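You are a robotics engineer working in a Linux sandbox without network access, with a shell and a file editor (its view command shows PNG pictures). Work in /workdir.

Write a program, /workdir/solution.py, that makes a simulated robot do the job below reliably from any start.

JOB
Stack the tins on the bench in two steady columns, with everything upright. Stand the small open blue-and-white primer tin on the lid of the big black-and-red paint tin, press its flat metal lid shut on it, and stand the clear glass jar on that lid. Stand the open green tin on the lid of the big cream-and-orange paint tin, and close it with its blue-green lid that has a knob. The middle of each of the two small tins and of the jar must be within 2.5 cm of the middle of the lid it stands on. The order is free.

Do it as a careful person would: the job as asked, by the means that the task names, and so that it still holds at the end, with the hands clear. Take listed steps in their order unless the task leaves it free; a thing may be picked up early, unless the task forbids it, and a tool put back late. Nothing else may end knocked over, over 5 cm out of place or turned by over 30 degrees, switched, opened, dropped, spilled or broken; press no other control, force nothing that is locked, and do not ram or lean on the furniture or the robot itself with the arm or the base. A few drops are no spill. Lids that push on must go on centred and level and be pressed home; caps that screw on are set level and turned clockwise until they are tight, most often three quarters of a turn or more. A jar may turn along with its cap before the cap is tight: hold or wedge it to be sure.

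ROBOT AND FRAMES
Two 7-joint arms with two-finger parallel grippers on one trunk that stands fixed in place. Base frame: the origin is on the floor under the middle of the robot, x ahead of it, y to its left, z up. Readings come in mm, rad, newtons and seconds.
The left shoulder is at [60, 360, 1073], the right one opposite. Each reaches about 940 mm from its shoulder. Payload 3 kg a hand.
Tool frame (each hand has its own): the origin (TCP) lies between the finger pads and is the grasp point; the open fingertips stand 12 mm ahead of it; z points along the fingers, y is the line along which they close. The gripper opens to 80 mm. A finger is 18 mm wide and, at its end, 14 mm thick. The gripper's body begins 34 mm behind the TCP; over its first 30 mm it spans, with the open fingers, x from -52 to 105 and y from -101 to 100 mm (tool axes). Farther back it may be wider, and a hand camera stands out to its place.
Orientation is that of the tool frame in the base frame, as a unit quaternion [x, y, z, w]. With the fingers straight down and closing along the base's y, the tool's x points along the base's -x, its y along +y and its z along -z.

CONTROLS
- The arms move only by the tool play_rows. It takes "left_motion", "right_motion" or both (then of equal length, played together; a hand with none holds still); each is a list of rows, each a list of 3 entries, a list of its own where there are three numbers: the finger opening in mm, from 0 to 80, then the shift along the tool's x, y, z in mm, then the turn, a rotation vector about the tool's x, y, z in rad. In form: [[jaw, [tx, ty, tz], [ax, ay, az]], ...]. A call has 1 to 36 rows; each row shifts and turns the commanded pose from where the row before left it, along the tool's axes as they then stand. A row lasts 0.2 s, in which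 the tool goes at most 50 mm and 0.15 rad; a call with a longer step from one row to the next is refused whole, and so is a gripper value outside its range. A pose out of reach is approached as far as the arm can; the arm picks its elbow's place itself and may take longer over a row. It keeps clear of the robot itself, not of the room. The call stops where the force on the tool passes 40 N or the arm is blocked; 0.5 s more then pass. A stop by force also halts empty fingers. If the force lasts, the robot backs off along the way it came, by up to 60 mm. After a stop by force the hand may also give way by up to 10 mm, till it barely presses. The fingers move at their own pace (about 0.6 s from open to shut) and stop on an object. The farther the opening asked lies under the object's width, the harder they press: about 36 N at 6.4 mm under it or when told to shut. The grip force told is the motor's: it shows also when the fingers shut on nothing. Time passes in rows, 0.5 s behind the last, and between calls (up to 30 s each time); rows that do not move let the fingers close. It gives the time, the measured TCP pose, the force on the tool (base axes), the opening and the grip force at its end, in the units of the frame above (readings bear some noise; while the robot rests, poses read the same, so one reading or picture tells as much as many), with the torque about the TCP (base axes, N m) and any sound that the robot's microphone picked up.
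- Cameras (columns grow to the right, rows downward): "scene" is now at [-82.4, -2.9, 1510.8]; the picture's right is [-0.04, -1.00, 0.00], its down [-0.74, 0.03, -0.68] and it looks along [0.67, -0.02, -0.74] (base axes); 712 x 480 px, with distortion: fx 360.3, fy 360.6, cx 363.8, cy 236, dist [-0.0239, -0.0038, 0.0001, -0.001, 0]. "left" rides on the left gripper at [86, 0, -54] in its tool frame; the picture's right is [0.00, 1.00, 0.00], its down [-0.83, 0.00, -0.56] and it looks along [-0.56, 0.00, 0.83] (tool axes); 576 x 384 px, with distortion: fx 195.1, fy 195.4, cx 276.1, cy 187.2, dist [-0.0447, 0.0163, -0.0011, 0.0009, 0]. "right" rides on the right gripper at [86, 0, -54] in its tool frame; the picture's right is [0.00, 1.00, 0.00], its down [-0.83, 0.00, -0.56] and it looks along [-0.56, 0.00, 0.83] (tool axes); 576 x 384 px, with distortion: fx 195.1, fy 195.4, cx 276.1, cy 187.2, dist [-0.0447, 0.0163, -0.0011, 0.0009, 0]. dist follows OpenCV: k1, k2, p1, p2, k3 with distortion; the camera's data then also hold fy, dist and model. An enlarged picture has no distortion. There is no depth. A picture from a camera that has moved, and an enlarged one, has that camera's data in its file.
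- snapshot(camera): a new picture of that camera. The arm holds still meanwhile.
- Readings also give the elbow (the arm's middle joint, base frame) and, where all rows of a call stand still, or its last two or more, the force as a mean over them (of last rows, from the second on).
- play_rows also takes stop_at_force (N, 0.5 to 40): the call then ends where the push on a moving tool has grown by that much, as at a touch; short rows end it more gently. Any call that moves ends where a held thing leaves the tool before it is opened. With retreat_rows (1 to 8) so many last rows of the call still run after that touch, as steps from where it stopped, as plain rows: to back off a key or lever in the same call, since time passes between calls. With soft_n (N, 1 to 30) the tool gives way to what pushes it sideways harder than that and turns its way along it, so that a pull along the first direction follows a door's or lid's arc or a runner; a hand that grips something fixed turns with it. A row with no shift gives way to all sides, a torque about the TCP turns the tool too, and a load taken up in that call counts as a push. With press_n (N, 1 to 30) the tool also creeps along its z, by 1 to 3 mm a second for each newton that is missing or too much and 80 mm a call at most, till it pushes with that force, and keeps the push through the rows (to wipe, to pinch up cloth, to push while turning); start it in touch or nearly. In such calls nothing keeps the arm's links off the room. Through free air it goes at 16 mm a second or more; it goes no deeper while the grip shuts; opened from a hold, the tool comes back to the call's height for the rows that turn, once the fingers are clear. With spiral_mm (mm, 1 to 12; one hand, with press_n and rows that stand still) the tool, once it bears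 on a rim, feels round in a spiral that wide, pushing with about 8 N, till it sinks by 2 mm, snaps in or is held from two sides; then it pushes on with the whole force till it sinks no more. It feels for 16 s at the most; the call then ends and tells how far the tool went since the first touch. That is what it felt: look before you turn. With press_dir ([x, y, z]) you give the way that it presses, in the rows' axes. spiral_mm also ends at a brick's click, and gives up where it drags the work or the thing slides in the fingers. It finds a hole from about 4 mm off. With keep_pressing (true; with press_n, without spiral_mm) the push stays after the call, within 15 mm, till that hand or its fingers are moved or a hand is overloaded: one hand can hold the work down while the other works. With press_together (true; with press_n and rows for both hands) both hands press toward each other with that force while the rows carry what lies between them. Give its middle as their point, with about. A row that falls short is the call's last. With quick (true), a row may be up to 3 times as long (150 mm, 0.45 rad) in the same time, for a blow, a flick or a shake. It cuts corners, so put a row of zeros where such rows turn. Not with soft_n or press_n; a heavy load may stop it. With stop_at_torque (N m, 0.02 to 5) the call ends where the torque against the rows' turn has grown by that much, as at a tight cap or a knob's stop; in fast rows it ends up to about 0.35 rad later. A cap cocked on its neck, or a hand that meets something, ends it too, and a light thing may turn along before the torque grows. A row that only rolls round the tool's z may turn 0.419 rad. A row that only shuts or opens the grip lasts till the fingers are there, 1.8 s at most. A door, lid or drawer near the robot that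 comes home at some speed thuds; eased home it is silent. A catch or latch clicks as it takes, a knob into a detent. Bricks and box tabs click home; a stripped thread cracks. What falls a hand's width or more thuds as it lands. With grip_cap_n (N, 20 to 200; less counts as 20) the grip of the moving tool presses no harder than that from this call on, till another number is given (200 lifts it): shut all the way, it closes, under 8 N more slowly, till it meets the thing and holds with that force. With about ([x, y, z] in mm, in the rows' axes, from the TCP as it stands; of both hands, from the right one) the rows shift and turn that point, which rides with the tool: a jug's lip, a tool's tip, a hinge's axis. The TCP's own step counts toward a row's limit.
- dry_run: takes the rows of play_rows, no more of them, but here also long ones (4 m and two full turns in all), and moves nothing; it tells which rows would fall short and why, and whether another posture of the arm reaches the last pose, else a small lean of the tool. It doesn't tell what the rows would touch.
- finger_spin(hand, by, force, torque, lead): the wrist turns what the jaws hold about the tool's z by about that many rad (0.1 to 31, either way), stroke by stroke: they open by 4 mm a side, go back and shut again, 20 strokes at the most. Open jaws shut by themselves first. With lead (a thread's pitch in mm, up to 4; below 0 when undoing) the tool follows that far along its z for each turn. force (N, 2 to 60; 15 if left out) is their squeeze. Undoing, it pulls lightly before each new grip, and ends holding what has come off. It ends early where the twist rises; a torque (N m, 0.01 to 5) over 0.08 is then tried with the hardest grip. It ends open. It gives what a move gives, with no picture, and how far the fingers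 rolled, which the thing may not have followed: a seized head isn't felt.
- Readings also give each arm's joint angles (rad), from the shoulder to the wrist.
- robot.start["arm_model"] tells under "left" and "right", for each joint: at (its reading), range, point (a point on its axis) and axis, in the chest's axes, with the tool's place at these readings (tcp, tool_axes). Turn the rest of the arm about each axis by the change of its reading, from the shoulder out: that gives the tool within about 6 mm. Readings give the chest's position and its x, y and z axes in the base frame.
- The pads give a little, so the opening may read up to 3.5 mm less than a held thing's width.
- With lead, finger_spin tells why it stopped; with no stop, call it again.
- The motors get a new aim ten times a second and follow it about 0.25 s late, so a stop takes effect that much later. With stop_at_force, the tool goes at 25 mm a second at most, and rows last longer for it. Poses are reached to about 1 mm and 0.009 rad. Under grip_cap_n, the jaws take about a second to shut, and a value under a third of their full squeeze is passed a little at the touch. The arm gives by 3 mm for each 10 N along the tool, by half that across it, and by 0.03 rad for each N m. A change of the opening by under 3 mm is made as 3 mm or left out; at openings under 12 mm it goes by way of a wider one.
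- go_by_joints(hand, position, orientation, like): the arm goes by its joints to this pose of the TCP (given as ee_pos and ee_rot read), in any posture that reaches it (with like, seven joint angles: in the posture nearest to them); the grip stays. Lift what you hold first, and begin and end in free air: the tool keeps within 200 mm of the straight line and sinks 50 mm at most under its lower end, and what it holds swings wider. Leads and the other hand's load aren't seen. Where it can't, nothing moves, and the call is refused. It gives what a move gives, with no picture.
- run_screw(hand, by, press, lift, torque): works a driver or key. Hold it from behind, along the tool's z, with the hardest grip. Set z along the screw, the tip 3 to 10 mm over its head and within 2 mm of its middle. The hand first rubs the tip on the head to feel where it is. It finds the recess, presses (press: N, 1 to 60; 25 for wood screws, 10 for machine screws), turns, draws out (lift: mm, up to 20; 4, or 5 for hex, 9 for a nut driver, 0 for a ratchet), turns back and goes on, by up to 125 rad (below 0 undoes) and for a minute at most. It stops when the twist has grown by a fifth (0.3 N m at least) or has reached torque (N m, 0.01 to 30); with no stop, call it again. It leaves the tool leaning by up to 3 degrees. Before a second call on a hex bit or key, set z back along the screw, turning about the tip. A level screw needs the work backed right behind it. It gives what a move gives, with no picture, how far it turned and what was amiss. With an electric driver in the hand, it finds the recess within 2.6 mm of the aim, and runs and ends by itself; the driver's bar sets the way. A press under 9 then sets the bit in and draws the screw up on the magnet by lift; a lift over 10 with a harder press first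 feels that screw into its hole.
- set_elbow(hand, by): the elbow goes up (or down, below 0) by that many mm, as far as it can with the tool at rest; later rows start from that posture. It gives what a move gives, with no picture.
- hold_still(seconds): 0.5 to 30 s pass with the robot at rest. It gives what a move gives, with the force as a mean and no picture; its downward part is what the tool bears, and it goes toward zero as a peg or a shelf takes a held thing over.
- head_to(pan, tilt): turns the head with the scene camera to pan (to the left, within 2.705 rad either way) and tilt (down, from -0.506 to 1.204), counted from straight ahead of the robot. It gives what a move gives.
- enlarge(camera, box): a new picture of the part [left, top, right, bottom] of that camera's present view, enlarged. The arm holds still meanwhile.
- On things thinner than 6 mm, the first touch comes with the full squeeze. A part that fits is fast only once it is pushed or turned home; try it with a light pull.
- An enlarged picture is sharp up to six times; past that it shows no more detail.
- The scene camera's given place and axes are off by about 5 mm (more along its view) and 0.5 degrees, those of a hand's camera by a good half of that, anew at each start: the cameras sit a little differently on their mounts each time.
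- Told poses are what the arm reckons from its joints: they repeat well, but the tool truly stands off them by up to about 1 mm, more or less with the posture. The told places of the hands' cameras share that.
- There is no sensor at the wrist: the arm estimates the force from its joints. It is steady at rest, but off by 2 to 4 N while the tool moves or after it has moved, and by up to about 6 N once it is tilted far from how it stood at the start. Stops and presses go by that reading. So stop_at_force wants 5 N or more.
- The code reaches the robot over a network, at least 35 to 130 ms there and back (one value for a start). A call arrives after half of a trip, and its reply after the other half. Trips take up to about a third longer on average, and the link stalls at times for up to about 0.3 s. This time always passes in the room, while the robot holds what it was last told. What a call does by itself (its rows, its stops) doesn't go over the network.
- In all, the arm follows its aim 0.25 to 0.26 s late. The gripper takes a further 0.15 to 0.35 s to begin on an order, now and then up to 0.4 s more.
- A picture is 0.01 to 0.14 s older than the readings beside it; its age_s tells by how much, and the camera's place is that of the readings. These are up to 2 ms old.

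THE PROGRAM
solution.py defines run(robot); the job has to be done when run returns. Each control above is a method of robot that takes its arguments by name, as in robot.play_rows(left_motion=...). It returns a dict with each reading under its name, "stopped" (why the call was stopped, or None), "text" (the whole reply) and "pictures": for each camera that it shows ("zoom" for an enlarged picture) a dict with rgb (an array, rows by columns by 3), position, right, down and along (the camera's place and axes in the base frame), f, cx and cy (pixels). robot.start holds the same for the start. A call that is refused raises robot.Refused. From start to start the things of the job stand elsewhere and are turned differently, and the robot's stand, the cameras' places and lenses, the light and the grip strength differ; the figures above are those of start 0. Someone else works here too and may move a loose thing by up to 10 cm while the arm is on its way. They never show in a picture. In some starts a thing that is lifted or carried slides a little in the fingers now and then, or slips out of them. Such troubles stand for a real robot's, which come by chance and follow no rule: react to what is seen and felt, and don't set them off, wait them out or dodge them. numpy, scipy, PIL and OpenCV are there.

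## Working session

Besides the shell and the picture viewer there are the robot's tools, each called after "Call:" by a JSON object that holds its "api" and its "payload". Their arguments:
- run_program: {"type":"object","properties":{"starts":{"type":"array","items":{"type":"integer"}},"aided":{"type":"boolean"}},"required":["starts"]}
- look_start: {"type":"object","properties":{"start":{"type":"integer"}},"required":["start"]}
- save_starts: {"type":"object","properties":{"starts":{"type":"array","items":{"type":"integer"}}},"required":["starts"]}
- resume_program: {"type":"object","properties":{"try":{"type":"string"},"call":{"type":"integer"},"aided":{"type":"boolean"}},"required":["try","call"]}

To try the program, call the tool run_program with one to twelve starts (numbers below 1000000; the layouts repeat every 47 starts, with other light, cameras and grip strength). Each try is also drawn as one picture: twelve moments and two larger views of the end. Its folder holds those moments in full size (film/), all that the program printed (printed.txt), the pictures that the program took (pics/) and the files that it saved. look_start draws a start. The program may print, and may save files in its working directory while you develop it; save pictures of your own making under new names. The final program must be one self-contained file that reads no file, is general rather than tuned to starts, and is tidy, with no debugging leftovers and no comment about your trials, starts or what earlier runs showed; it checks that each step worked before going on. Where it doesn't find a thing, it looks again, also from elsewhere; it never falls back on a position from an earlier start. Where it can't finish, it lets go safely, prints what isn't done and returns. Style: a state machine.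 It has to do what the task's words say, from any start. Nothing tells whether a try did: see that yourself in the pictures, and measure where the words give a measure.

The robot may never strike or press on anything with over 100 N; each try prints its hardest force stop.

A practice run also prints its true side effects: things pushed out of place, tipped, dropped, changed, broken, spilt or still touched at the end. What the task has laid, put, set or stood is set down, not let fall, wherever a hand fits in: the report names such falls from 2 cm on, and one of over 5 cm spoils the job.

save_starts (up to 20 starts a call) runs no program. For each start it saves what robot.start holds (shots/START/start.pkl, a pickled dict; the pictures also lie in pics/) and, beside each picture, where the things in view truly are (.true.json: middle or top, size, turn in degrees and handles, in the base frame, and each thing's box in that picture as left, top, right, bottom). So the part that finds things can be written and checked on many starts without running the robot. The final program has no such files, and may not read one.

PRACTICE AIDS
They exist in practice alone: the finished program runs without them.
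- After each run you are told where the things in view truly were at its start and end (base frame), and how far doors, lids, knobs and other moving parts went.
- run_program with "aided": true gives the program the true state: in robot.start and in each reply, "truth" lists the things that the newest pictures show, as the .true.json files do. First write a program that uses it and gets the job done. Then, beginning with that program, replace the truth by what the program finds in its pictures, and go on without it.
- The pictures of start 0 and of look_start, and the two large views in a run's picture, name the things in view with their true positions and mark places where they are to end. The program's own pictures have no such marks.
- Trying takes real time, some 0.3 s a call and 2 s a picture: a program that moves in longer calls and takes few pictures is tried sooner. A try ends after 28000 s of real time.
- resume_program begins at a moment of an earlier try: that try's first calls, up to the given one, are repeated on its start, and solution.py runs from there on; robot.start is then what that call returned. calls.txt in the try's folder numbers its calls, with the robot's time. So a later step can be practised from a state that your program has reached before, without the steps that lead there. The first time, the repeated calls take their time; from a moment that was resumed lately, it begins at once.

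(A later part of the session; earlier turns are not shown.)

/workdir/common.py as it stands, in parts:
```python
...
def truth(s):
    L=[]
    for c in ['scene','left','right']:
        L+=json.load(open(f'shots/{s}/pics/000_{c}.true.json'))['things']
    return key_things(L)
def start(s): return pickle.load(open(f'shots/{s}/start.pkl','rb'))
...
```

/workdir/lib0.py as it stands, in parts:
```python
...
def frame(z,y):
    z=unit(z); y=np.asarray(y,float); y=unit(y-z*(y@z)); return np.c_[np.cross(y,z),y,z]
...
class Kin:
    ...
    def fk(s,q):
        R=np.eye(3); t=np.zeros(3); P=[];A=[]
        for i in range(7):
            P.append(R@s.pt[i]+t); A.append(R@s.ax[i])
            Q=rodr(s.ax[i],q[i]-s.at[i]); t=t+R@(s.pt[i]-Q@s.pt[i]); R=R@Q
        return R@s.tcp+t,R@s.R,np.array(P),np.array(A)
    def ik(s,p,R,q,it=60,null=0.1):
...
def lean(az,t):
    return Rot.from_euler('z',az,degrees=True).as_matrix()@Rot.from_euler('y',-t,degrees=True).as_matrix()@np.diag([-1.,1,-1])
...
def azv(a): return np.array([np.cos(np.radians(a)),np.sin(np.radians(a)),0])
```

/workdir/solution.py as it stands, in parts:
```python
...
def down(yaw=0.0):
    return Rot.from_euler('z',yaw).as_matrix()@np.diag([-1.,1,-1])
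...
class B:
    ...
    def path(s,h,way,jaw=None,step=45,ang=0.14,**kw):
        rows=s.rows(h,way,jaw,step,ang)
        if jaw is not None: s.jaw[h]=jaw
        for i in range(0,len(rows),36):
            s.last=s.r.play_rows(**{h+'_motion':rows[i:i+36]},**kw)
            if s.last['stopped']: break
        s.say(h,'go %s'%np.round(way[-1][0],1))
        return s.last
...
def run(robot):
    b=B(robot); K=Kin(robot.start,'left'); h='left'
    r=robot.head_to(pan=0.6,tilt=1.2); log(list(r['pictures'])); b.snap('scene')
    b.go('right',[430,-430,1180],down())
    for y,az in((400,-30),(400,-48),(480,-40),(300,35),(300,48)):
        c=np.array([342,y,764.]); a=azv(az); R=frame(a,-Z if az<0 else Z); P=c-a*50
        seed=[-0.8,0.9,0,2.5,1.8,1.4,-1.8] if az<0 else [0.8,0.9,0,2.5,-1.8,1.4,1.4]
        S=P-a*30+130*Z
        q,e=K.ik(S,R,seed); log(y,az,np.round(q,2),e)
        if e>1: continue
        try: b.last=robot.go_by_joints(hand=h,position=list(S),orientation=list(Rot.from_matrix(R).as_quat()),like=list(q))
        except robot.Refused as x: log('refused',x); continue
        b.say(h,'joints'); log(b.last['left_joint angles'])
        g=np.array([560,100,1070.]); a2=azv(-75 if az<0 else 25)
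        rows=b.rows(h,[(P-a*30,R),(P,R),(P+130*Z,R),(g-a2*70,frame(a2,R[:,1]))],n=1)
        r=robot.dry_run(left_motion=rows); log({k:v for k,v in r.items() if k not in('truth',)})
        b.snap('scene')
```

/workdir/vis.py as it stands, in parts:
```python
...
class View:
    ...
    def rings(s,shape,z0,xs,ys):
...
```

```bash
cd /workdir && python -c "
from common import *
s=start(0)
import pprint
print(s.keys())
for h in ('left','right'):
    for k,v in s['arm_model'][h].items(): print(h,k,np.round(v,3).tolist())
for i in range(47):
    T=truth(i)
    print(i,' '.join('%s(%d,%d)'%(k[:3],*T[k]['centre'][:2]) for k in ('primer','flid','black','cream','jar','green','klid','timer') if k in T))
"; nproc; free -g
```

```text
dict_keys(['stopped', 'text', 'time_s', 'left_ee_pos', 'left_ee_rot', 'left_force', 'left_ft_torque', 'left_width', 'left_grasp_force', 'left_joint angles', 'left_elbow', 'right_ee_pos', 'right_ee_rot', 'right_force', 'right_ft_torque', 'right_width', 'right_grasp_force', 'right_joint angles', 'right_elbow', 'chest position', 'chest axes', 'head pan, tilt', 'pictures', 'arm_model'])
left at [0.092, -0.23, 0.083, 2.042, 0.018, 1.33, 0.17]
left range [[-2.862, 2.862], [-1.728, 1.728], [-2.862, 2.862], [0.105, 3.037], [-2.862, 2.862], [-0.576, 3.124], [-3.648, 2.077]]
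left point [[60.0, 360.0, 0.0], [60.0, 360.0, 0.0], [-11.7, 366.6, 307.7], [67.4, 352.4, 326.4], [454.2, 285.1, 314.3], [454.2, 285.1, 314.3], [540.9, 270.5, 207.2]]
left axis [[0.0, 0.0, -1.0], [0.092, 0.996, 0.0], [0.227, -0.021, -0.974], [0.172, 0.985, 0.019], [-0.957, 0.162, 0.24], [0.168, 0.986, 0.002], [0.001, -0.002, 1.0]]
2
               total        used        free      shared  buff/cache   available
Mem:               3           0           3           0           0           3
Swap:              0           0           0Traceback (most recent call last):
  File "<string>", line 7, in <module>
    for k,v in s['arm_model'][h].items(): print(h,k,np.round(v,3).tolist())
                                                    ~~~~~~~~^^^^^
    return _wrapfunc(a, 'round', decimals=decimals, out=out)
    return _wrapit(obj, method, *args, **kwds)
    result = getattr(arr, method)(*args, **kwds)
numpy._core._exceptions._UFuncOutputCastingError: Cannot cast ufunc 'multiply' output from dtype('float64') to dtype('bool') with casting rule 'same_kind'
```

```bash
cd /workdir && python -c "
from common import *
s=start(0)
for h in ('left','right'):
    for k,v in s['arm_model'][h].items(): print(h,k,v)
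for i in range(47):
    T=truth(i)
    print(i,' '.join('%s(%d,%d)'%(k[:2],*T[k]['centre'][:2]) for k in ('primer','flid','black','cream','jar','green','klid','timer') if k in T))
"
```

```text
left at [0.09163, -0.22969, 0.08343, 2.04221, 0.01763, 1.32959, 0.17]
left range [[-2.86234, 2.86234], [-1.72788, 1.72788], [-2.86234, 2.86234], [0.10472, 3.03687], [-2.86234, 2.86234], [-0.57596, 3.12414], [-3.64774, 2.07694]]
left point [[60.0, 360.0, 0.0], [60.0, 360.0, 0.0], [-11.7, 366.6, 307.7], [67.4, 352.4, 326.4], [454.2, 285.1, 314.3], [454.2, 285.1, 314.3], [540.9, 270.5, 207.2]]
left axis [[0.0, 0.0, -1.0], [0.0915, 0.9958, 0.0], [0.2268, -0.0208, -0.9737], [0.172, 0.9849, 0.019], [-0.9571, 0.1625, 0.24], [0.1679, 0.9858, 0.0019], [0.0008, -0.002, 1.0]]
left slides [False, False, False, False, False, False, False]
left tcp [540.8, 270.7, 107.2]
left tool_axes [[-1.0, -0.0014, 0.0008], [-0.0014, 1.0, 0.002], [-0.0008, 0.002, -1.0]]
right at [0.14032, -0.2447, 0.14818, 1.91986, 0.03578, 1.46381, 0.27978]
right range [[-2.86234, 2.86234], [-1.72788, 1.72788], [-2.86234, 2.86234], [0.10472, 3.03687], [-2.86234, 2.86234], [-0.57596, 3.12414], [-3.64774, 2.07694]]
right point [[60.0, -360.0, 0.0], [60.0, -360.0, 0.0], [-15.8, -370.7, 306.6], [60.9, -347.6, 326.4], [435.4, -236.7, 367.4], [435.4, -236.7, 367.4], [520.0, -212.4, 260.4]]
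right axis [[0.0, 0.0, 1.0], [-0.1398, 0.9902, 0.0], [-0.24, -0.0339, 0.9702], [-0.2801, 0.9593, -0.0358], [0.9555, 0.275, -0.1067], [-0.2766, 0.961, -0.0003], [0.0001, -0.0002, -1.0]]
right slides [False, False, False, False, False, False, False]
right tcp [520.0, -212.4, 160.4]
right tool_axes [[-1.0, -0.0005, -0.0001], [-0.0005, 1.0, -0.0002], [0.0001, -0.0002, -1.0]]
0 pr(801,228) fl(650,350) bl(810,50) cr(812,-176) ja(618,-151) gr(643,-308) kl(670,-450) ti(630,110)
1 pr(719,519) fl(650,400) bl(787,116) cr(830,-83) ja(619,33) gr(652,-230) kl(670,-400) ti(630,160)
2 pr(743,279) fl(650,400) bl(810,100) cr(831,-133) ja(653,-4) gr(625,-179) kl(670,-400) ti(630,160)
3 pr(703,325) fl(550,350) bl(689,41) cr(730,-150) ja(509,-192) gr(630,-300) kl(570,-450)
4 pr(604,206) fl(450,350) bl(593,42) cr(630,-150) ja(457,-227) gr(600,-309) kl(470,-450) ti(430,110)
5 pr(776,435) fl(650,400) bl(810,100) cr(833,-89) ja(662,-14) gr(620,-252) kl(670,-400) ti(630,160)
6 pr(799,548) fl(650,450) bl(780,206) cr(830,-50) ja(639,83) gr(644,-181) kl(670,-350) ti(630,210)
7 pr(776,322) fl(650,350) bl(783,80) cr(830,-174) ja(682,-114) gr(635,-304) kl(670,-450) ti(630,110)
8 pr(639,535) fl(600,400) bl(729,183) cr(772,-119) ja(616,-66) gr(578,-222) kl(620,-400) ti(580,160)
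9 pr(621,512) fl(600,400) bl(736,269) cr(745,-65) ja(567,57) gr(612,-235) kl(620,-400) ti(580,160)
10 pr(615,473) fl(500,300) bl(620,100) cr(680,-200) ja(537,-164) gr(496,-316) kl(520,-500)
11 pr(745,324) fl(600,400) bl(735,87) cr(780,-100) ja(640,-134) gr(603,-257) kl(620,-400) ti(580,160)
12 pr(794,378) fl(650,400) bl(783,115) cr(830,-100) ja(618,-80) gr(649,-240) kl(670,-400) ti(630,160)
13 pr(699,479) fl(650,350) bl(780,63) cr(834,-171) ja(607,-58) gr(628,-257) kl(670,-450)
14 pr(657,308) fl(500,400) bl(640,74) cr(680,-100) ja(486,16) gr(475,-255) kl(520,-400)
15 pr(793,299) fl(650,450) bl(769,125) cr(830,-50) ja(601,-214) gr(628,-67) kl(670,-350) ti(630,210)
16 pr(771,324) fl(600,350) bl(723,140) cr(780,-150) ja(561,-312) gr(606,-161) kl(620,-450)
17 pr(766,325) fl(600,350) bl(731,102) cr(785,-119) ja(630,-138) gr(652,-307) kl(620,-450)
18 pr(650,577) fl(600,450) bl(739,164) cr(780,-50) ja(607,-32) gr(622,-177) kl(620,-350) ti(580,210)
19 pr(784,309) fl(600,350) bl(760,50) cr(725,-267) ja(598,-27) gr(577,-276) kl(620,-450) ti(580,110)
20 pr(547,328) fl(450,450) bl(584,173) cr(630,-50) ja(458,-106) gr(591,-204) kl(470,-350)
21 pr(804,305) fl(650,400) bl(786,133) cr(824,-130) ja(618,-10) gr(657,-177) kl(670,-400) ti(630,160)
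22 pr(782,498) fl(650,400) bl(755,109) cr(799,-77) ja(631,-102) gr(650,-252) kl(670,-400) ti(630,160)
23 pr(740,300) fl(600,400) bl(760,100) cr(774,-90) ja(555,-23) gr(579,-254) kl(620,-400) ti(580,160)
24 pr(844,349) fl(650,400) bl(810,100) cr(813,-91) ja(675,70) gr(646,-217) kl(670,-400)
25 pr(793,358) fl(600,400) bl(732,94) cr(780,-100) ja(642,-135) gr(680,-250) kl(620,-400)
26 pr(783,356) fl(600,450) bl(760,150) cr(780,-50) ja(617,35) gr(583,-145) kl(620,-350)
27 pr(737,333) fl(600,350) bl(760,50) cr(780,-150) ja(608,-29) gr(600,-208) kl(620,-450) ti(580,110)
28 pr(726,373) fl(600,350) bl(742,101) cr(724,-78) ja(585,-219) gr(715,-319) kl(620,-450) ti(580,110)
29 pr(739,351) fl(600,400) bl(742,152) cr(750,-106) ja(582,-113) gr(689,-257) kl(620,-400) ti(580,160)
30 pr(858,-88) fl(707,-141) bl(608,-467) cr(481,-622) ja(423,-420) gr(272,-561) kl(156,-721)
31 pr(726,329) fl(600,350) bl(760,50) cr(754,-156) ja(585,20) gr(583,-232) kl(620,-450)
32 pr(759,592) fl(650,450) bl(784,219) cr(816,-38) ja(613,-44) gr(801,-378) kl(670,-350) ti(630,210)
33 pr(728,303) fl(600,400) bl(741,119) cr(739,-88) ja(581,3) gr(711,-263) kl(620,-400)
34 pr(726,501) fl(600,400) bl(760,100) cr(780,-100) ja(562,-185) gr(715,-257) kl(620,-400)
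35 pr(750,335) fl(600,350) bl(714,92) cr(780,-150) ja(645,-84) gr(602,-257) kl(620,-450)
36 pr(774,335) fl(600,400) bl(726,137) cr(757,-71) ja(569,-62) gr(642,-238) kl(620,-400)
37 pr(752,320) fl(600,400) bl(712,139) cr(735,-85) ja(549,-15) gr(720,-263) kl(620,-400) ti(580,160)
38 pr(717,432) fl(600,400) bl(760,100) cr(780,-76) ja(573,-127) gr(692,-251) kl(620,-400) ti(580,160)
39 pr(732,469) fl(600,400) bl(742,254) cr(780,-100) ja(557,39) gr(628,-260) kl(620,-400)
40 pr(787,380) fl(600,400) bl(760,100) cr(780,-100) ja(590,-14) gr(601,-236) kl(620,-400)
41 pr(759,425) fl(600,450) bl(730,151) cr(780,-50) ja(625,-12) gr(633,-203) kl(620,-350) ti(580,210)
42 pr(802,359) fl(650,450) bl(810,150) cr(830,-50) ja(643,61) gr(711,-216) kl(670,-350)
43 pr(527,407) fl(400,400) bl(560,100) cr(580,-100) ja(418,54) gr(375,-248) kl(420,-400) ti(380,160)
44 pr(635,499) fl(600,350) bl(721,138) cr(780,-150) ja(615,-132) gr(607,-277) kl(620,-450)
45 pr(798,383) fl(650,400) bl(776,141) cr(828,-73) ja(625,-74) gr(668,-253) kl(670,-400)
46 pr(782,420) fl(650,450) bl(759,217) cr(782,-20) ja(621,34) gr(629,-222) kl(670,-350)
```

```bash
cd /workdir && ls runs/008_start0 runs/008_start0/film | head -50; cat shots/0/pics/000_scene.true.json | head -c 2500
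```

```text
runs/008_start0:
calls.txt
film
film.png
log.txt
pics
printed.txt
solution.py

runs/008_start0/film:
00_62s.png
01_74s.png
02_80s.png
03_93s.png
04_99s.png
05_112s.png
06_119s.png
07_128s.png
08_136s.png
09_153s.png
10_161s.png
11_165s.png
{"time_s": 0.0, "things": [{"name": "primer tin", "centre": [801.0, 228.0, 820.0], "size": [106.0, 106.0, 117.0], "yaw": 87.0, "tilt": 0, "foot_top_z": [762.0, 879.0], "box": [256, 148, 298, 202]}, {"name": "lid", "centre": [810.0, 50.0, 921.0], "size": [147.0, 147.0, 4.0], "yaw": -90.0, "tilt": 0, "foot_top_z": [920.0, 923.0], "box": [310, 130, 360, 159]}, {"name": "lid", "centre": [650.0, 350.0, 764.0], "size": [105.0, 105.0, 4.0], "yaw": -90.0, "tilt": 0, "foot_top_z": [762.0, 765.0], "box": [214, 212, 249, 238]}, {"name": "brush jar", "centre": [618.0, -151.0, 817.0], "size": [76.0, 76.0, 110.0], "yaw": -96.0, "tilt": 0, "foot_top_z": [762.0, 872.0], "box": [395, 192, 427, 238]}, {"name": "spacer tin", "centre": [643.0, -308.0, 829.0], "size": [106.0, 106.0, 135.0], "yaw": 33.0, "tilt": 0, "foot_top_z": [762.0, 897.0], "box": [443, 174, 492, 236]}, {"name": "lid", "centre": [812.0, -176.0, 921.0], "size": [147.0, 147.0, 4.0], "yaw": -2.0, "tilt": 0, "foot_top_z": [920.0, 923.0], "box": [390, 129, 439, 158]}, {"name": "lid", "centre": [670.0, -450.0, 784.0], "size": [112.0, 112.0, 44.0], "yaw": -90.0, "tilt": 0, "foot_top_z": [762.0, 806.0], "handles": [[670.0, -450.0, 801.0]], "box": [487, 199, 527, 229]}, {"name": "dial", "centre": [630.0, 110.0, 810.0], "moves": "turns", "axis": [0.0, 0.0, -1.0], "pivot": [630.0, 110.0, 801.0], "now": 0.0, "shut_open": [0.0, 355.0], "box": [303, 207, 326, 228]}, {"name": "setting timer", "centre": [630.0, 110.0, 779.0], "size": [62.0, 62.0, 34.0], "yaw": -90.0, "tilt": 0, "foot_top_z":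 [762.0, 796.0], "box": [304, 221, 327, 236]}]}
```

```bash
cd /workdir && cat e7.py; grep -h '^\[' runs/007_start0/log.txt runs/008_start0/log.txt | cut -c1-100; grep -h 'left' runs/007_start0/log.txt | cut -c1-190 | head -30; cat runs/011_start43/log.txt | cut -c1-260 | head -24
```

```text
def run(robot):
    b=B(robot); T=key_things(robot.start['truth']); D=[]
    mount={}
    for h in('left','right'):
        p,R=b.pose(h); c=robot.start['pictures'][h]
        mount[h]=(R.T@(c['position']-p),{k:R.T@c[k] for k in('right','down','along')})
    def cam(h):
        c=dict(robot.start['pictures'][h])
        if h!='scene':
            p,R=b.pose(h); c['position']=p+R@mount[h][0]; c.update({k:R@v for k,v in mount[h][1].items()})
        return c
    def zoom(h,P,k,tag):
        c=cam(h); H,W=c['rgb'].shape[:2]; u,v=project(c,P); w,hh=W/k,H/k
        l=int(np.clip(u-w/2,0,W-w)); t=int(np.clip(v-hh/2,0,H-hh))
        r=robot.enlarge(camera=h,box=[l,t,l+int(w),t+int(hh)]) if k>1 else robot.snapshot(camera=h)
        T.update(key_things(r['truth'])); D.append((tag,h,k,r['pictures']['zoom' if k>1 else h],dict(T),b.pose(h) if h!='scene' else None))
    C=lambda k:np.array(T[k]['centre'])
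    zoom('scene',C('jar')+[30,60,0],3,'jar')
    for k in('primer','green','flid','klid','black','cream','jar'): zoom('scene',C(k),5,k)
    zoom('right',C('jar')+[20,40,0],2.5,'jar'); zoom('left',C('jar')+[20,40,0],2.5,'jar')
    for k in('primer','flid','jar','green','klid'):
        c=C(k); h='left' if c[1]>100 else 'right'; sh=np.array([60,360 if h=='left' else -360]); az=np.degrees(np.arctan2(*(c[:2]-sh)[::-1]))
        top=T[k]['foot_top_z'][1]
        p,R=b.pose(h); b.go(h,np.r_[p[:2],1060],R)
        views=[(az,15,0,top+130)]
        if k in('flid',): views=[(az-80,0,0,960),(az+80,0,0,960),(az,15,70,960),(az,-10,0,1000)]
        if k in('green',): views=[(az-80,0,0,1030),(az+80,0,0,1030),(az,15,70,1030),(az,-10,0,1070)]
        for a,t,back,z in views:
            P=np.r_[c[:2],max(z,960)]-azv(a)*back
            b.go(h,P+[0,0,max(0,1030-P[2])],lean(a,t)); b.go(h,P,lean(a,t))
            zoom(h,C(k)+[0,0,0.25*(top-762)],1.7,k+'_hover')
        zoom(h,c,1,k+'_wide')
    pickle.dump(D,open('data.pkl','wb'))
[-1.117, 0.019, 0.663, 2.812, 2.136, 1.389, -1.311]
[-1.019, 0.859, 0.4, 2.471, 1.92, 1.339, -1.808]
[-1.012, -0.408, 0.737, 2.763, 2.293, 1.299, -0.881]
[-0.485, 0.712, 0.834, 1.677, 1.632, 0.768, -0.836]
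[-0.579, 0.7, 0.829, 1.78, 1.63, 0.846, 0.688]
[0.131, 0.696, 0.389, 1.117, -0.192, 0.941, -0.155]
[{'name': 'lid', 'centre': [810.0, 50.0, 921.0], 'size': [147.0, 147.0, 4.0], 'yaw': -90.0, 'tilt': 
dict_keys(['stopped', 'text', 'time_s', 'left_ee_pos', 'left_ee_rot', 'left_force', 'left_ft_torque', 'left_width', 'left_grasp_force', 'left_joint angles', 'left_elbow', 'right_ee_pos', 'ri
  63.5 left go [619. 350. 790.] -> [619.5, 350.3, 790.1] F [-0.7, 0.8, -1.1] T [-0.07, -0.14, -0.05] w 40.1 0.1 []
  64.3 left go [619. 350. 780.] -> [619.6, 350.1, 781.2] F [-0.8, 1.3, -0.6] T [-0.09, -0.04, 0.0] w 40.1 0.0 []
  66.4 left grip 40 -> [619.1, 349.9, 777.2] F [-2.8, 0.6, 5.9] T [0.0, -0.02, -0.03] w 40.1 0.1 []
  68.0 left go [604.1 349.9 777.2] -> [605.8, 349.9, 777.5] F [1.8, 1.1, 4.6] T [-0.02, -0.13, -0.02] w 40.1 0.1 []
  68.9 left go [605.8 349.9 857.5] -> [603.5, 350.0, 853.2] F [-0.3, 0.9, -1.9] T [-0.09, -0.01, -0.03] w 40.1 0.1 []
  70.7 left go [ 480  380 1000] -> [480.5, 379.6, 1000.0] F [-0.4, 0.0, -0.7] T [0.0, -0.13, 0.08] w 40.1 0.0 []
  74.4 left joints -> [506.7, 399.9, 963.5] F [-0.7, 2.5, -2.1] T [-0.09, -0.48, -0.16] w 40.1 0.1 []
  76.0 left go [506.4 400.  763.7] -> [505.7, 400.0, 763.0] F [0.7, 2.4, -1.9] T [-0.15, -0.39, -0.27] w 30.3 0.0 []
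  78.6 left go [549.7 375.  763.7] -> [550.0, 375.0, 764.3] F [-0.8, 2.5, -2.1] T [-0.14, -0.46, -0.17] w 30.3 0.1 []
  80.2 left grip 0 -> [550.0, 374.9, 764.3] F [-0.9, 2.6, -1.8] T [-0.15, -0.47, -0.16] w 2.7 36.1 []
  81.7 left go [549.7 375.  783.7] -> [549.5, 375.5, 782.9] F [0.4, 3.3, -2.0] T [-0.26, -0.47, -0.34] w 2.7 36.3 []
  84.5 left go [ 549.7  375.  1083.7] -> [549.2, 374.9, 1083.9] F [1.5, 3.3, -1.2] T [0.04, -0.43, -0.44] w 2.7 35.8 []
  87.4 left go [ 783.3  109.6 1072. ] -> [784.5, 109.9, 1070.1] F [1.2, 3.6, -1.8] T [-0.17, -0.23, -0.22] w 2.7 36.2 []
  89.3 left go [ 783.3  109.6 1044. ] -> [783.3, 109.4, 1044.2] F [1.6, 4.1, -1.2] T [-0.16, -0.3, -0.36] w 2.7 36.5 []
  91.4 left go [ 783.3  109.6 1038. ] -> [783.1, 109.4, 1040.8] F [0.7, 4.6, 2.6] T [-0.23, -0.29, -0.34] w 2.7 35.4 []
  93.2 left grip 25 -> [783.1, 109.4, 1040.9] F [0.9, 4.0, -1.5] T [-0.15, -0.29, -0.34] w 24.8 0.0 []
  94.8 left go [ 762.   154.7 1040.9] -> [761.7, 154.2, 1038.8] F [1.6, 3.9, -1.8] T [-0.22, -0.26, -0.51] w 24.8 0.0 []
[]
   4.4 right go [ 430 -430 1180] -> [430.9, -429.8, 1180.2] F [-0.1, 0.3, -0.1] T [-0.03, -0.11, 0.09] w 80.0 0.1 []
400 -30 [-0.89  0.19 -0.45  3.03  1.28  1.63 -1.66] 1.767559045553915e-13
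   7.7 left joints -> [272.9, 439.9, 894.1] F [1.0, 2.9, -4.1] T [-0.01, -0.59, -0.55] w 80.0 0.0 []
[-0.84, 0.202, -0.499, 3.03, 1.279, 1.646, -1.663]
{'stopped': None, 'text': "left hand would fall short: row 1, 2, 3, 4 (row 1: the arm would meet the robot's body; short by 69.0 mm and 0.0 rad; another posture of the arm reaches the last pose)", 'left hand would fall short': "row 1, 2, 3, 4 (row 1: the arm w
400 -48 [-0.83  0.27 -0.38  2.82  1.11  1.69 -1.55] 8.51532294953743e-13
   9.3 left joints -> [288.1, 459.7, 893.9] F [2.0, 2.8, -3.1] T [-0.32, -0.38, -0.55] w 80.0 0.3 []
[-0.824, 0.269, -0.387, 2.822, 1.11, 1.693, -1.552]
{'stopped': None, 'text': 'every row is in reach', 'every row is in reach': '', 'pictures': {}}
480 -40 [-0.92  0.33 -0.43  2.71  1.12  1.75 -1.51] 9.317884531595433e-13
  10.7 left joints -> [280.7, 531.4, 894.1] F [0.4, 3.0, -4.3] T [-0.2, -0.69, -0.45] w 80.0 0.0 []
[-0.906, 0.33, -0.45, 2.705, 1.122, 1.756, -1.508]
{'stopped': None, 'text': 'every row is in reach', 'every row is in reach': '', 'pictures': {}}
300 35 [ 1.11  0.21  0.24  2.93 -1.19  1.62  1.58] 6.290569769653067e-13
  16.0 left joints -> [276.8, 254.0, 893.9] F [0.7, 5.6, -1.7] T [0.21, -0.33, -0.78] w 80.0 0.0 []
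[1.073, 0.215, 0.271, 2.927, -1.192, 1.627, 1.588]
{'stopped': None, 'text': "left hand would fall short: row 1, 2 (row 1: the arm would meet the robot's body; short by 27.0 mm and 0.0 rad; another posture of the arm reaches the last pose)", 'left hand would fall short': "row 1, 2 (row 1: the arm would meet th
300 48 [ 1.16  0.27  0.1   2.78 -1.05  1.64  1.5 ] 3.917355396593582e-13
  17.3 left joints -> [288.6, 240.5, 893.7] F [0.1, 2.4, -2.3] T [0.33, -0.22, -0.57] w 80.0 0.0 []
[1.162, 0.269, 0.098, 2.777, -1.052, 1.642, 1.501]
{'stopped': None, 'text': "left hand would fall short: row 1, 2 (row 1: the arm would meet the robot's body; short by 23.0 mm and 0.0 rad; another posture of the arm reaches the last pose)", 'left hand would fall short': "row 1, 2 (row 1: the arm would meet th
```

View /workdir/runs/008_start0/film.png

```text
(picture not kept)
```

```bash
cd /workdir && cat > t13.py <<'EOF'
from common import *
from lib0 import *
np.set_printoptions(precision=2,suppress=True,linewidth=170)
D=pickle.load(open('runs/010_start2/data.pkl','rb'))
for tag,h,k,pic,T,pose in D[:2]+D[10:12]: print(tag,h,k,{a:np.round(v,3) for a,v in pic.items() if a not in('rgb','model')})
s=start(0)
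for h,sg in(('left',1),('right',-1)):
    K=Kin(s,h); home=np.array(s[h+'_joint angles'])
    for c,sw in [((593,350),-30),((593,450),-33),((342,400),-50),((443,300),-30),((667,101),48),((667,101),65)]:
        c=np.array([c[0],c[1]*sg,764.]); br=np.degrees(np.arctan2(c[1]-360*sg,c[0]-60)); a=azv(br+sw*sg); R=frame(a,Z*np.sign(sw)*sg)
        seed=[-0.9,0.3,0.2,2.7,1.8,1.4,-1.4] if sw<0 else [0.9,0.3,-0.2,2.7,-1.8,1.4,1.4]
        for z in(960,1100,1200):
            P=c-90*a; P[2]=z
            q0,e0=K.ik(np.array([400,480*sg,1240.]),lean(20*sg,0),home); q1,e1=K.ik(P,R,seed)
            pts=np.array([K.fk(q0+(q1-q0)*t)[0] for t in np.linspace(0,1,7)])
            print(h,c[:2],sw,z,'e',round(e1,1),q1,'mid',pts[2].round(),pts[4].round(),P.round())
EOF
python t13.py
```

```text
jar scene 3 {'position': array([ -75. ,   11.9, 1520.7]), 'right': array([ 0.13, -0.99,  0.  ]), 'down': array([-0.63, -0.09, -0.77]), 'along': array([ 0.76,  0.1 , -0.64]), 'f': np.float64(985.8), 'cx': np.float64(301.9), 'cy': np.float64(189.3), 'age_s': np.float64(0.112)}
primer scene 5 {'position': array([ -75. ,   12. , 1520.7]), 'right': array([ 0.13, -0.99,  0.  ]), 'down': array([-0.63, -0.09, -0.77]), 'along': array([ 0.76,  0.1 , -0.64]), 'f': np.float64(1651.2), 'cx': np.float64(595.8), 'cy': np.float64(250.5), 'age_s': np.float64(0.089)}
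primer_hover left 1.7 {'position': array([ 645.7,  290. , 1039.4]), 'right': array([0.12, 0.99, 0.  ]), 'down': array([ 0.65, -0.08,  0.76]), 'along': array([ 0.75, -0.09, -0.65]), 'f': np.float64(323.5), 'cx': np.float64(288.9), 'cy': np.float64(318.6), 'age_s': np.float64(0.079)}
primer_wide left 1 {'position': array([ 645.7,  290. , 1039.4]), 'right': array([0.12, 0.99, 0.  ]), 'down': array([ 0.65, -0.08,  0.76]), 'along': array([ 0.75, -0.09, -0.65]), 'f': np.float64(195.1), 'cx': np.float64(276.1), 'cy': np.float64(187.2), 'fy': np.float64(195.4), 'dist': array([-0.04,  0.02, -0.  ,  0.  ,  0.  ]), 'age_s': np.float64(0.089)}
left [593. 350.] -30 960 e 0.0 [-0.85  0.05  0.42  2.78  2.13  1.38 -1.32] mid [ 445.  365. 1118.] [ 496.  334. 1046.] [516. 396. 960.]
left [593. 350.] -30 1100 e 0.0 [-0.35 -0.42 -0.03  2.81  2.08  1.13 -0.94] mid [ 444.  365. 1178.] [ 493.  335. 1156.] [ 516.  396. 1100.]
left [593. 350.] -30 1200 e 0.0 [-0.32 -0.62 -0.01  2.72  1.97  0.98 -0.66] mid [ 447.  371. 1215.] [ 493.  344. 1224.] [ 516.  396. 1200.]
left [593. 450.] -33 960 e 0.0 [-0.96  0.09  0.32  2.72  2.06  1.38 -1.29] mid [ 446.  396. 1120.] [ 499.  396. 1048.] [510. 486. 960.]
left [593. 450.] -33 1100 e 0.0 [-0.57 -0.36 -0.02  2.76  2.02  1.19 -0.92] mid [ 443.  394. 1175.] [ 494.  395. 1151.] [ 510.  486. 1100.]
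left [593. 450.] -33 1200 e 0.0 [-0.52 -0.56 -0.03  2.68  1.92  1.05 -0.65] mid [ 445.  401. 1211.] [ 494.  403. 1218.] [ 510.  486. 1200.]
left [342. 400.] -50 960 e 0.0 [-1.19 -0.1  -0.18  2.98  1.06  1.68 -1.34] mid [ 344.  491. 1085.] [294. 471. 998.] [275. 460. 960.]
left [342. 400.] -50 1100 e 0.0 [-1.47 -0.7   0.02  3.02  1.12  2.02 -0.86] mid [ 315.  475. 1141.] [ 278.  448. 1100.] [ 275.  460. 1100.]
left [342. 400.] -50 1200 e 0.0 [-1.37 -0.93 -0.11  2.93  1.22  2.07 -0.5 ] mid [ 314.  470. 1178.] [ 284.  445. 1171.] [ 275.  460. 1200.]
left [443. 300.] -30 960 e 63.6 [-0.66 -0.26 -0.02  3.04  1.78  1.51 -1.33] mid [ 396.  391. 1113.] [ 406.  350. 1051.] [373. 357. 960.]
left [443. 300.] -30 1100 e 171.9 [-0.42 -1.28 -0.18  3.04  1.62  1.12 -0.51] mid [ 384.  398. 1227.] [ 377.  362. 1244.] [ 373.  357. 1100.]
left [443. 300.] -30 1200 e 42.9 [-0.41 -1.28 -0.09  3.04  1.61  1.11 -0.29] mid [ 386.  388. 1226.] [ 381.  344. 1238.] [ 373.  357. 1200.]
left [667. 101.] 48 960 e 0.0 [ 1.05  0.44 -0.24  2.18 -1.79  1.33  1.08] mid [ 498.  444. 1145.] [ 591.  302. 1069.] [585.  63. 960.]
left [667. 101.] 48 1100 e 0.0 [ 0.98  0.13 -0.18  2.22 -1.79  1.32  0.81] mid [ 486.  447. 1182.] [ 580.  310. 1151.] [ 585.   63. 1100.]
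left [667. 101.] 48 1200 e 0.0 [ 0.93 -0.02 -0.12  2.17 -1.76  1.3   0.6 ] mid [ 485.  446. 1210.] [ 577.  310. 1211.] [ 585.   63. 1200.]
left [667. 101.] 65 960 e 0.0 [ 1.07  0.62 -0.23  1.89 -1.46  1.49  0.92] mid [ 510.  424. 1151.] [ 600.  274. 1066.] [600.  41. 960.]
left [667. 101.] 65 1100 e 0.0 [ 1.04  0.35 -0.18  1.93 -1.51  1.55  0.7 ] mid [ 496.  428. 1184.] [ 588.  286. 1147.] [ 600.   41. 1100.]
left [667. 101.] 65 1200 e 0.0 [ 1.01  0.22 -0.15  1.88 -1.53  1.58  0.52] mid [ 492.  430. 1211.] [ 586.  289. 1206.] [ 600.   41. 1200.]
right [ 593. -350.] -30 960 e 0.0 [-0.85  0.05  0.42  2.78  2.13  1.38 -1.32] mid [ 444. -364. 1119.] [ 495. -333. 1046.] [ 516. -396.  960.]
right [ 593. -350.] -30 1100 e 0.0 [-0.35 -0.41 -0.03  2.81  2.08  1.13 -0.94] mid [ 443. -364. 1178.] [ 492. -335. 1156.] [ 516. -396. 1100.]
right [ 593. -350.] -30 1200 e 0.0 [-0.32 -0.62 -0.01  2.72  1.97  0.98 -0.66] mid [ 447. -371. 1215.] [ 492. -343. 1224.] [ 516. -396. 1200.]
right [ 593. -450.] -33 960 e 0.0 [-0.96  0.09  0.32  2.72  2.06  1.38 -1.29] mid [ 445. -395. 1120.] [ 499. -395. 1048.] [ 510. -486.  960.]
right [ 593. -450.] -33 1100 e 0.0 [-0.57 -0.36 -0.02  2.76  2.02  1.19 -0.92] mid [ 442. -394. 1175.] [ 494. -394. 1151.] [ 510. -486. 1100.]
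right [ 593. -450.] -33 1200 e 0.0 [-0.52 -0.56 -0.03  2.68  1.92  1.05 -0.65] mid [ 445. -400. 1211.] [ 493. -402. 1218.] [ 510. -486. 1200.]
right [ 342. -400.] -50 960 e 0.0 [-1.19 -0.1  -0.18  2.98  1.06  1.68 -1.34] mid [ 344. -491. 1085.] [ 294. -470.  998.] [ 275. -460.  960.]
right [ 342. -400.] -50 1100 e 0.0 [-1.47 -0.7   0.02  3.02  1.12  2.02 -0.86] mid [ 314. -474. 1141.] [ 278. -447. 1101.] [ 275. -460. 1100.]
right [ 342. -400.] -50 1200 e 0.0 [-1.37 -0.93 -0.11  2.93  1.22  2.07 -0.5 ] mid [ 314. -469. 1178.] [ 283. -444. 1171.] [ 275. -460. 1200.]
right [ 443. -300.] -30 960 e 63.3 [-0.66 -0.25 -0.01  3.04  1.78  1.51 -1.33] mid [ 396. -390. 1113.] [ 406. -349. 1051.] [ 373. -357.  960.]
right [ 443. -300.] -30 1100 e 170.3 [-0.41 -1.27 -0.19  3.04  1.62  1.12 -0.51] mid [ 384. -398. 1226.] [ 377. -362. 1244.] [ 373. -357. 1100.]
right [ 443. -300.] -30 1200 e 42.6 [-0.41 -1.28 -0.09  3.04  1.61  1.11 -0.29] mid [ 385. -388. 1226.] [ 380. -344. 1238.] [ 373. -357. 1200.]
right [ 667. -101.] 48 960 e 0.0 [ 1.05  0.44 -0.24  2.18 -1.79  1.33  1.08] mid [ 498. -444. 1146.] [ 591. -301. 1069.] [585. -63. 960.]
right [ 667. -101.] 48 1100 e 0.0 [ 0.98  0.13 -0.18  2.22 -1.79  1.32  0.81] mid [ 487. -446. 1182.] [ 580. -309. 1151.] [ 585.  -63. 1100.]
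right [ 667. -101.] 48 1200 e 0.0 [ 0.93 -0.02 -0.12  2.17 -1.76  1.3   0.6 ] mid [ 485. -445. 1211.] [ 577. -309. 1212.] [ 585.  -63. 1200.]
right [ 667. -101.] 65 960 e 0.0 [ 1.07  0.62 -0.23  1.89 -1.46  1.49  0.92] mid [ 510. -423. 1152.] [ 600. -274. 1067.] [600. -41. 960.]
right [ 667. -101.] 65 1100 e 0.0 [ 1.04  0.35 -0.18  1.93 -1.51  1.55  0.7 ] mid [ 496. -428. 1185.] [ 588. -285. 1147.] [ 600.  -41. 1100.]
right [ 667. -101.] 65 1200 e 0.0 [ 1.01  0.22 -0.15  1.88 -1.53  1.58  0.52] mid [ 493. -430. 1211.] [ 586. -288. 1206.] [ 600.  -41. 1200.]
```

```bash
mkdir -p /workdir/old && cd /workdir && mv e?.py t?.py t1?.py old/ && mkdir -p src && cat > src/a_geom.py <<'EOF'
"""Stack the tins on the bench in two columns.

Lengths are in mm, forces in N and angles in degrees; places are in the base frame.
Every thing of the job is an upright round body, placed by the middle of its foot.
"""
from collections import Counter
from enum import Enum, auto
from functools import cached_property
from itertools import product
from typing import NamedTuple

import cv2
import numpy as np
from scipy import ndimage
from scipy.optimize import least_squares
from scipy.spatial.transform import Rotation

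UP = np.array([0.0, 0.0, 1.0])
BENCH_HEIGHT = 762.0


class Trouble(Exception):
    """A step did not go as it should."""


# ---------------------------------------------------------------------------- things

class Shape(NamedTuple):
    title: str
    radius: float
    height: float
    wall: float          # height of the straight side
    rings: tuple         # (radius, height) of the circles that show from above
    glass: bool = False


BIG_LID_RINGS = ((63.0, 161.0), (23.0, 160.0), (70.0, 161.0), (74.5, 157.0))
SHAPES = {
    "black": Shape("black-and-red paint tin", 74, 161, 157, BIG_LID_RINGS),
    "cream": Shape("cream-and-orange paint tin", 74, 161, 157, BIG_LID_RINGS),
    "primer": Shape("primer tin", 53, 117, 117, ((53.3, 117.0), (45.5, 116.0))),
    "green": Shape("green tin", 53, 135, 135, ((52.7, 135.0),)),
    "flat lid": Shape("flat metal lid", 52.5, 3.5, 0, ((49.5, 3.5), (42.0, 3.0), (16.3, 2.0))),
    "knob lid": Shape("lid with the knob", 56, 44, 16, ((55.5, 16.0), (11.0, 40.0))),
    "timer": Shape("timer", 31, 58, 53, ((31.0, 53.0),)),
    "jar": Shape("glass jar", 36.8, 110, 110, ((36.7, 109.5),), glass=True),
}
SUPPORT = {"primer": "black", "flat lid": "primer", "jar": "flat lid",
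           "green": "cream", "knob lid": "green"}

WALL_RADIUS = {"primer": 50.0, "green": 51.0, "jar": 35.5}   # where the fingers meet
WALL_GRIP_DEPTH = 13.0     # of the TCP under the rim
KNOB_GRIP_HEIGHT = 40.0    # of the TCP over the knob lid's foot
PLUG_DEPTH = 14.0          # the knob lid's foot sinks so far into the green tin
LID_INSET = 23.0           # of the flat lid's middle from the bench's edge, for the pinch
PINCH_DEPTH = 14.5         # the fingertips reach so far over the flat lid
CENTRED = 17.0             # the job allows 25 mm; the rest is left for measuring errors


# -------------------------------------------------------------------------- geometry

def direction(angle):
    return np.array([np.cos(np.radians(angle)), np.sin(np.radians(angle)), 0.0])


def heading(vector):
    return float(np.degrees(np.arctan2(vector[1], vector[0])))


def flat(vector):
    return vector * [1, 1, 0]


def apart(a, b):
    """The level distance between two places."""
    return float(np.linalg.norm(flat(a - b)))


def leaning(angle, tilt):
    """Tool axes with the fingers down and their tips tilted toward the given heading."""
    turn = Rotation.from_euler("ZY", [angle, -tilt], degrees=True)
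    return turn.as_matrix() @ np.diag([-1.0, 1.0, -1.0])


def level(angle, closing):
    """Tool axes with the fingers along the given heading, closing along the given line."""
    along = direction(angle)
    return np.column_stack([np.cross(closing, along), closing, along])


def arc(radius, height, angles):
    """Points of a level circle round the z axis, and its tangents there."""
    cos, sin = np.cos(angles), np.sin(angles)
    return (np.column_stack([radius * cos, radius * sin, np.full_like(cos, height)]),
            np.column_stack([-sin, cos, np.zeros_like(cos)]))


def box_points(*spans):
    """Points that cover the surface of a box."""
    ticks = [np.linspace(low, high, 2 + int((high - low) / 22)) for low, high in spans]
    points = np.array(list(product(*ticks)))
    return points[(points[..., None] == np.array(spans)).any(axis=(1, 2))]


HAND_POINTS = np.vstack([
    box_points((-9, 9), (-36, 36), (-34, 12)),        # fingers
    box_points((-36, 36), (-101, 101), (-100, -34)),  # palm
    box_points((-52, 105), (-32, 32), (-100, -34)),   # camera and its bracket
    box_points((-50, 50), (-50, 50), (-260, -100)),   # wrist
])


class Pose(NamedTuple):
    pos: np.ndarray
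    rot: np.ndarray

    def shifted(self, by):
        return Pose(self.pos + by, self.rot)

    def raised(self, by):
        return self.shifted(by * UP)

    def no_lower_than(self, height):
        return self.raised(max(0.0, height - self.pos[2]))

    def turn_to(self, other):
        """The rotation vector, in this pose's axes, that leads to the other pose."""
        return Rotation.from_matrix(self.rot.T @ other.rot).as_rotvec()

    def toward(self, other, shares):
        turns = Rotation.from_rotvec(np.outer(shares, self.turn_to(other))).as_matrix()
        return [Pose(self.pos + share * (other.pos - self.pos), self.rot @ turn)
                for share, turn in zip(shares, turns)]

    def to_base(self, points):
        return self.pos + points @ self.rot.T

    def to_tool(self, points):
        return (points - self.pos) @ self.rot


class Edge(NamedTuple):
    """The bench's front edge: a point on it and the heading across it, onto the bench."""
    point: np.ndarray
    angle: float

    def inset(self, points):
        return (points - self.point) @ direction(self.angle)


class World:
    """What is known of the things: where those stand that are in no hand, and which lids are shut."""

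    def __init__(self):
        self.feet = {}
        self.shut = set()

    def top(self, name):
        return self.feet[name] + SHAPES[name].height * UP

    def seat(self, name):
        """Where the thing's foot is to end."""
        return self.top(SUPPORT[name]) - (PLUG_DEPTH if name == "knob lid" else 0.0) * UP

    def is_up(self, name):
        return name in self.feet and self.feet[name][2] > BENCH_HEIGHT + 1

    def is_seated(self, name):
        return (self.is_up(name) and SUPPORT[name] in self.feet
                and apart(self.feet[name], self.seat(name)) < CENTRED)

    def is_vacant(self, name, foot):
        """Could the thing stand there without reaching into another one?"""
        return not any(
            other != name and abs(place[2] - foot[2]) < 1
            and apart(place, foot) < 0.8 * (SHAPES[name].radius + SHAPES[other].radius)
            for other, place in self.feet.items())

    def clearance(self, points, skip=()):
        """The least gap between the points and the things."""
        gap = np.inf
        for name, foot in self.feet.items():
            if name not in skip:
                offset = points - foot
                beside = np.hypot(offset[:, 0], offset[:, 1]) - SHAPES[name].radius
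                gap = min(gap, np.maximum(beside, offset[:, 2] - SHAPES[name].height).min())
        return gap


EOF
cat > src/b_view.py <<'EOF'
# -------------------------------------------------------------------------- pictures

def structure(image, blur, pool):
    """The image's gradients as doubled-angle cosine, doubled-angle sine and energy."""
    image = cv2.GaussianBlur(image, (0, 0), blur)
    gx, gy = (cv2.Scharr(image, -1, dx, 1 - dx, scale=1 / 32) for dx in (1, 0))
    parts = [gx * gx - gy * gy, 2 * gx * gy, gx * gx + gy * gy]
    mean = np.full((1, 3), 1 / 3)
    return cv2.GaussianBlur(np.dstack([cv2.transform(part, mean) for part in parts]), (0, 0), pool)


def edge_field(image, glass, seen=None):
    """How the edge at each pixel runs, as two harmonics that hardly depend on its contrast.

    Glass shows only by thin lines, so for it plain steps in brightness are played down.
    """
    seen = np.ones(image.shape[:2], bool) if seen is None else seen
    if glass:
        plain = cv2.medianBlur(np.clip(image - 10, 0, 255).astype(np.uint8), 9) + np.float32(10)
        tensor = structure(image - plain, 0.5, 1.8)
        floor = 0.4 * np.percentile(tensor[seen, 2], 40) + 0.6 * structure(plain, 0.5, 1.8)[..., 2]
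    else:
        tensor = structure(image, 0.9, 0.9)
        floor = 1.5 * np.percentile(tensor[seen, 2], 40)
    cos, sin = (seen * tensor[..., i] / (tensor[..., 2] + floor + 0.05) for i in (0, 1))
    size = np.hypot(cos, sin) + 1e-6
    return np.dstack([cos, sin, (cos * cos - sin * sin) / size, 2 * cos * sin / size]).astype("f")


def harmonics(normal):
    """The pattern that scores 1 in an edge field on an edge with this normal (rad)."""
    return 0.5 * np.stack([wave(k * normal) for k in (2, 4) for wave in (np.cos, np.sin)], -1)


def ring_scores(field, radius):
    """How well a circle of this radius (pixels) round each pixel fits the edge field."""
    ticks = np.arange(-int(radius) - 2, int(radius) + 3)
    x, y = np.meshgrid(ticks, ticks)
    weight = np.clip(1.5 - abs(np.hypot(x, y) - radius), 0, 1)
    kernel = (weight[..., None] / weight.sum() * harmonics(np.arctan2(y, x))).astype("f")
    return sum(cv2.filter2D(field[..., i], -1, kernel[..., i], borderType=cv2.BORDER_CONSTANT)
               for i in range(4))


def square_grid(middle, span, step):
    ticks = np.arange(-span, span + step / 2, step)
    x, y = np.meshgrid(ticks, ticks)
    return middle + np.dstack([x, y, np.zeros_like(x)])


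def peaks(scores, grid, count, window):
    """The grid's places with the highest local maxima of the scores."""
    tops = (scores == ndimage.maximum_filter(scores, window)) & (scores > 0.03)
    return grid[tops][np.argsort(-scores[tops])[:count]]


def outline(shape, foot, eye):
    """The lines of a thing as seen from the eye: points (from its foot), tangents and weights."""
    full_turn = np.linspace(0, 2 * np.pi, 120, endpoint=False)
    parts = [(*arc(*ring, full_turn), 1 / len(shape.rings)) for ring in shape.rings]
    if shape.wall and apart(eye, foot) > 1.15 * shape.radius:
        facing, half = np.radians(heading(eye - foot)), np.arccos(shape.radius / apart(eye, foot))
        flanks = np.vstack([arc(shape.radius, share * shape.wall, facing + half * np.array([-1, 1]))[0]
                            for share in np.linspace(0.1, 0.9, 25)])
        parts.append((flanks, np.tile(UP, (50, 1)), 0.3 * half * min(1, shape.wall / 100)))
        if not shape.glass:
            parts.append((*arc(shape.radius, 0.5, facing + np.linspace(-half, half, 50)), 0.25 * half))
    weights = np.concatenate([np.full(len(part[0]), part[2] / len(part[0])) for part in parts])
    return (np.vstack([part[0] for part in parts]), np.vstack([part[1] for part in parts]),
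            weights / weights.sum())


def remount(eye, axes, offset):
    """A camera's place and axes after a shift and a small turn (six numbers, in its own axes)."""
    return eye + offset[:3] @ axes, Rotation.from_rotvec(offset[3:]).as_matrix().T @ axes


class View:
    """One picture, with the geometry of its camera and the bodies that may hide things in it."""

    def __init__(self, camera, picture, offset, bodies):
        self.camera, self.rgb, self.bodies = camera, picture["rgb"], bodies
        self.told = (np.array(picture["position"], float),
                     np.array([picture[axis] for axis in ("right", "down", "along")], float))
        self.eye, self.axes = remount(*self.told, offset)
        self.size = np.array(self.rgb.shape[1::-1])
        self.focal = np.array([picture["f"], picture.get("fy", picture["f"])])
        self.centre = np.array([picture["cx"], picture["cy"]])
        self.distortion = picture.get("dist", np.zeros(5))
        self.fields = {}

    @cached_property
    def tone(self):
        return np.sqrt(self.rgb.astype("f") + 10) * 16

    def project(self, points):
        local = (points - self.eye) @ self.axes.T
        x, y = (np.clip(local[..., i] / np.maximum(local[..., 2], 1e-3), -2.2, 2.2) for i in (0, 1))
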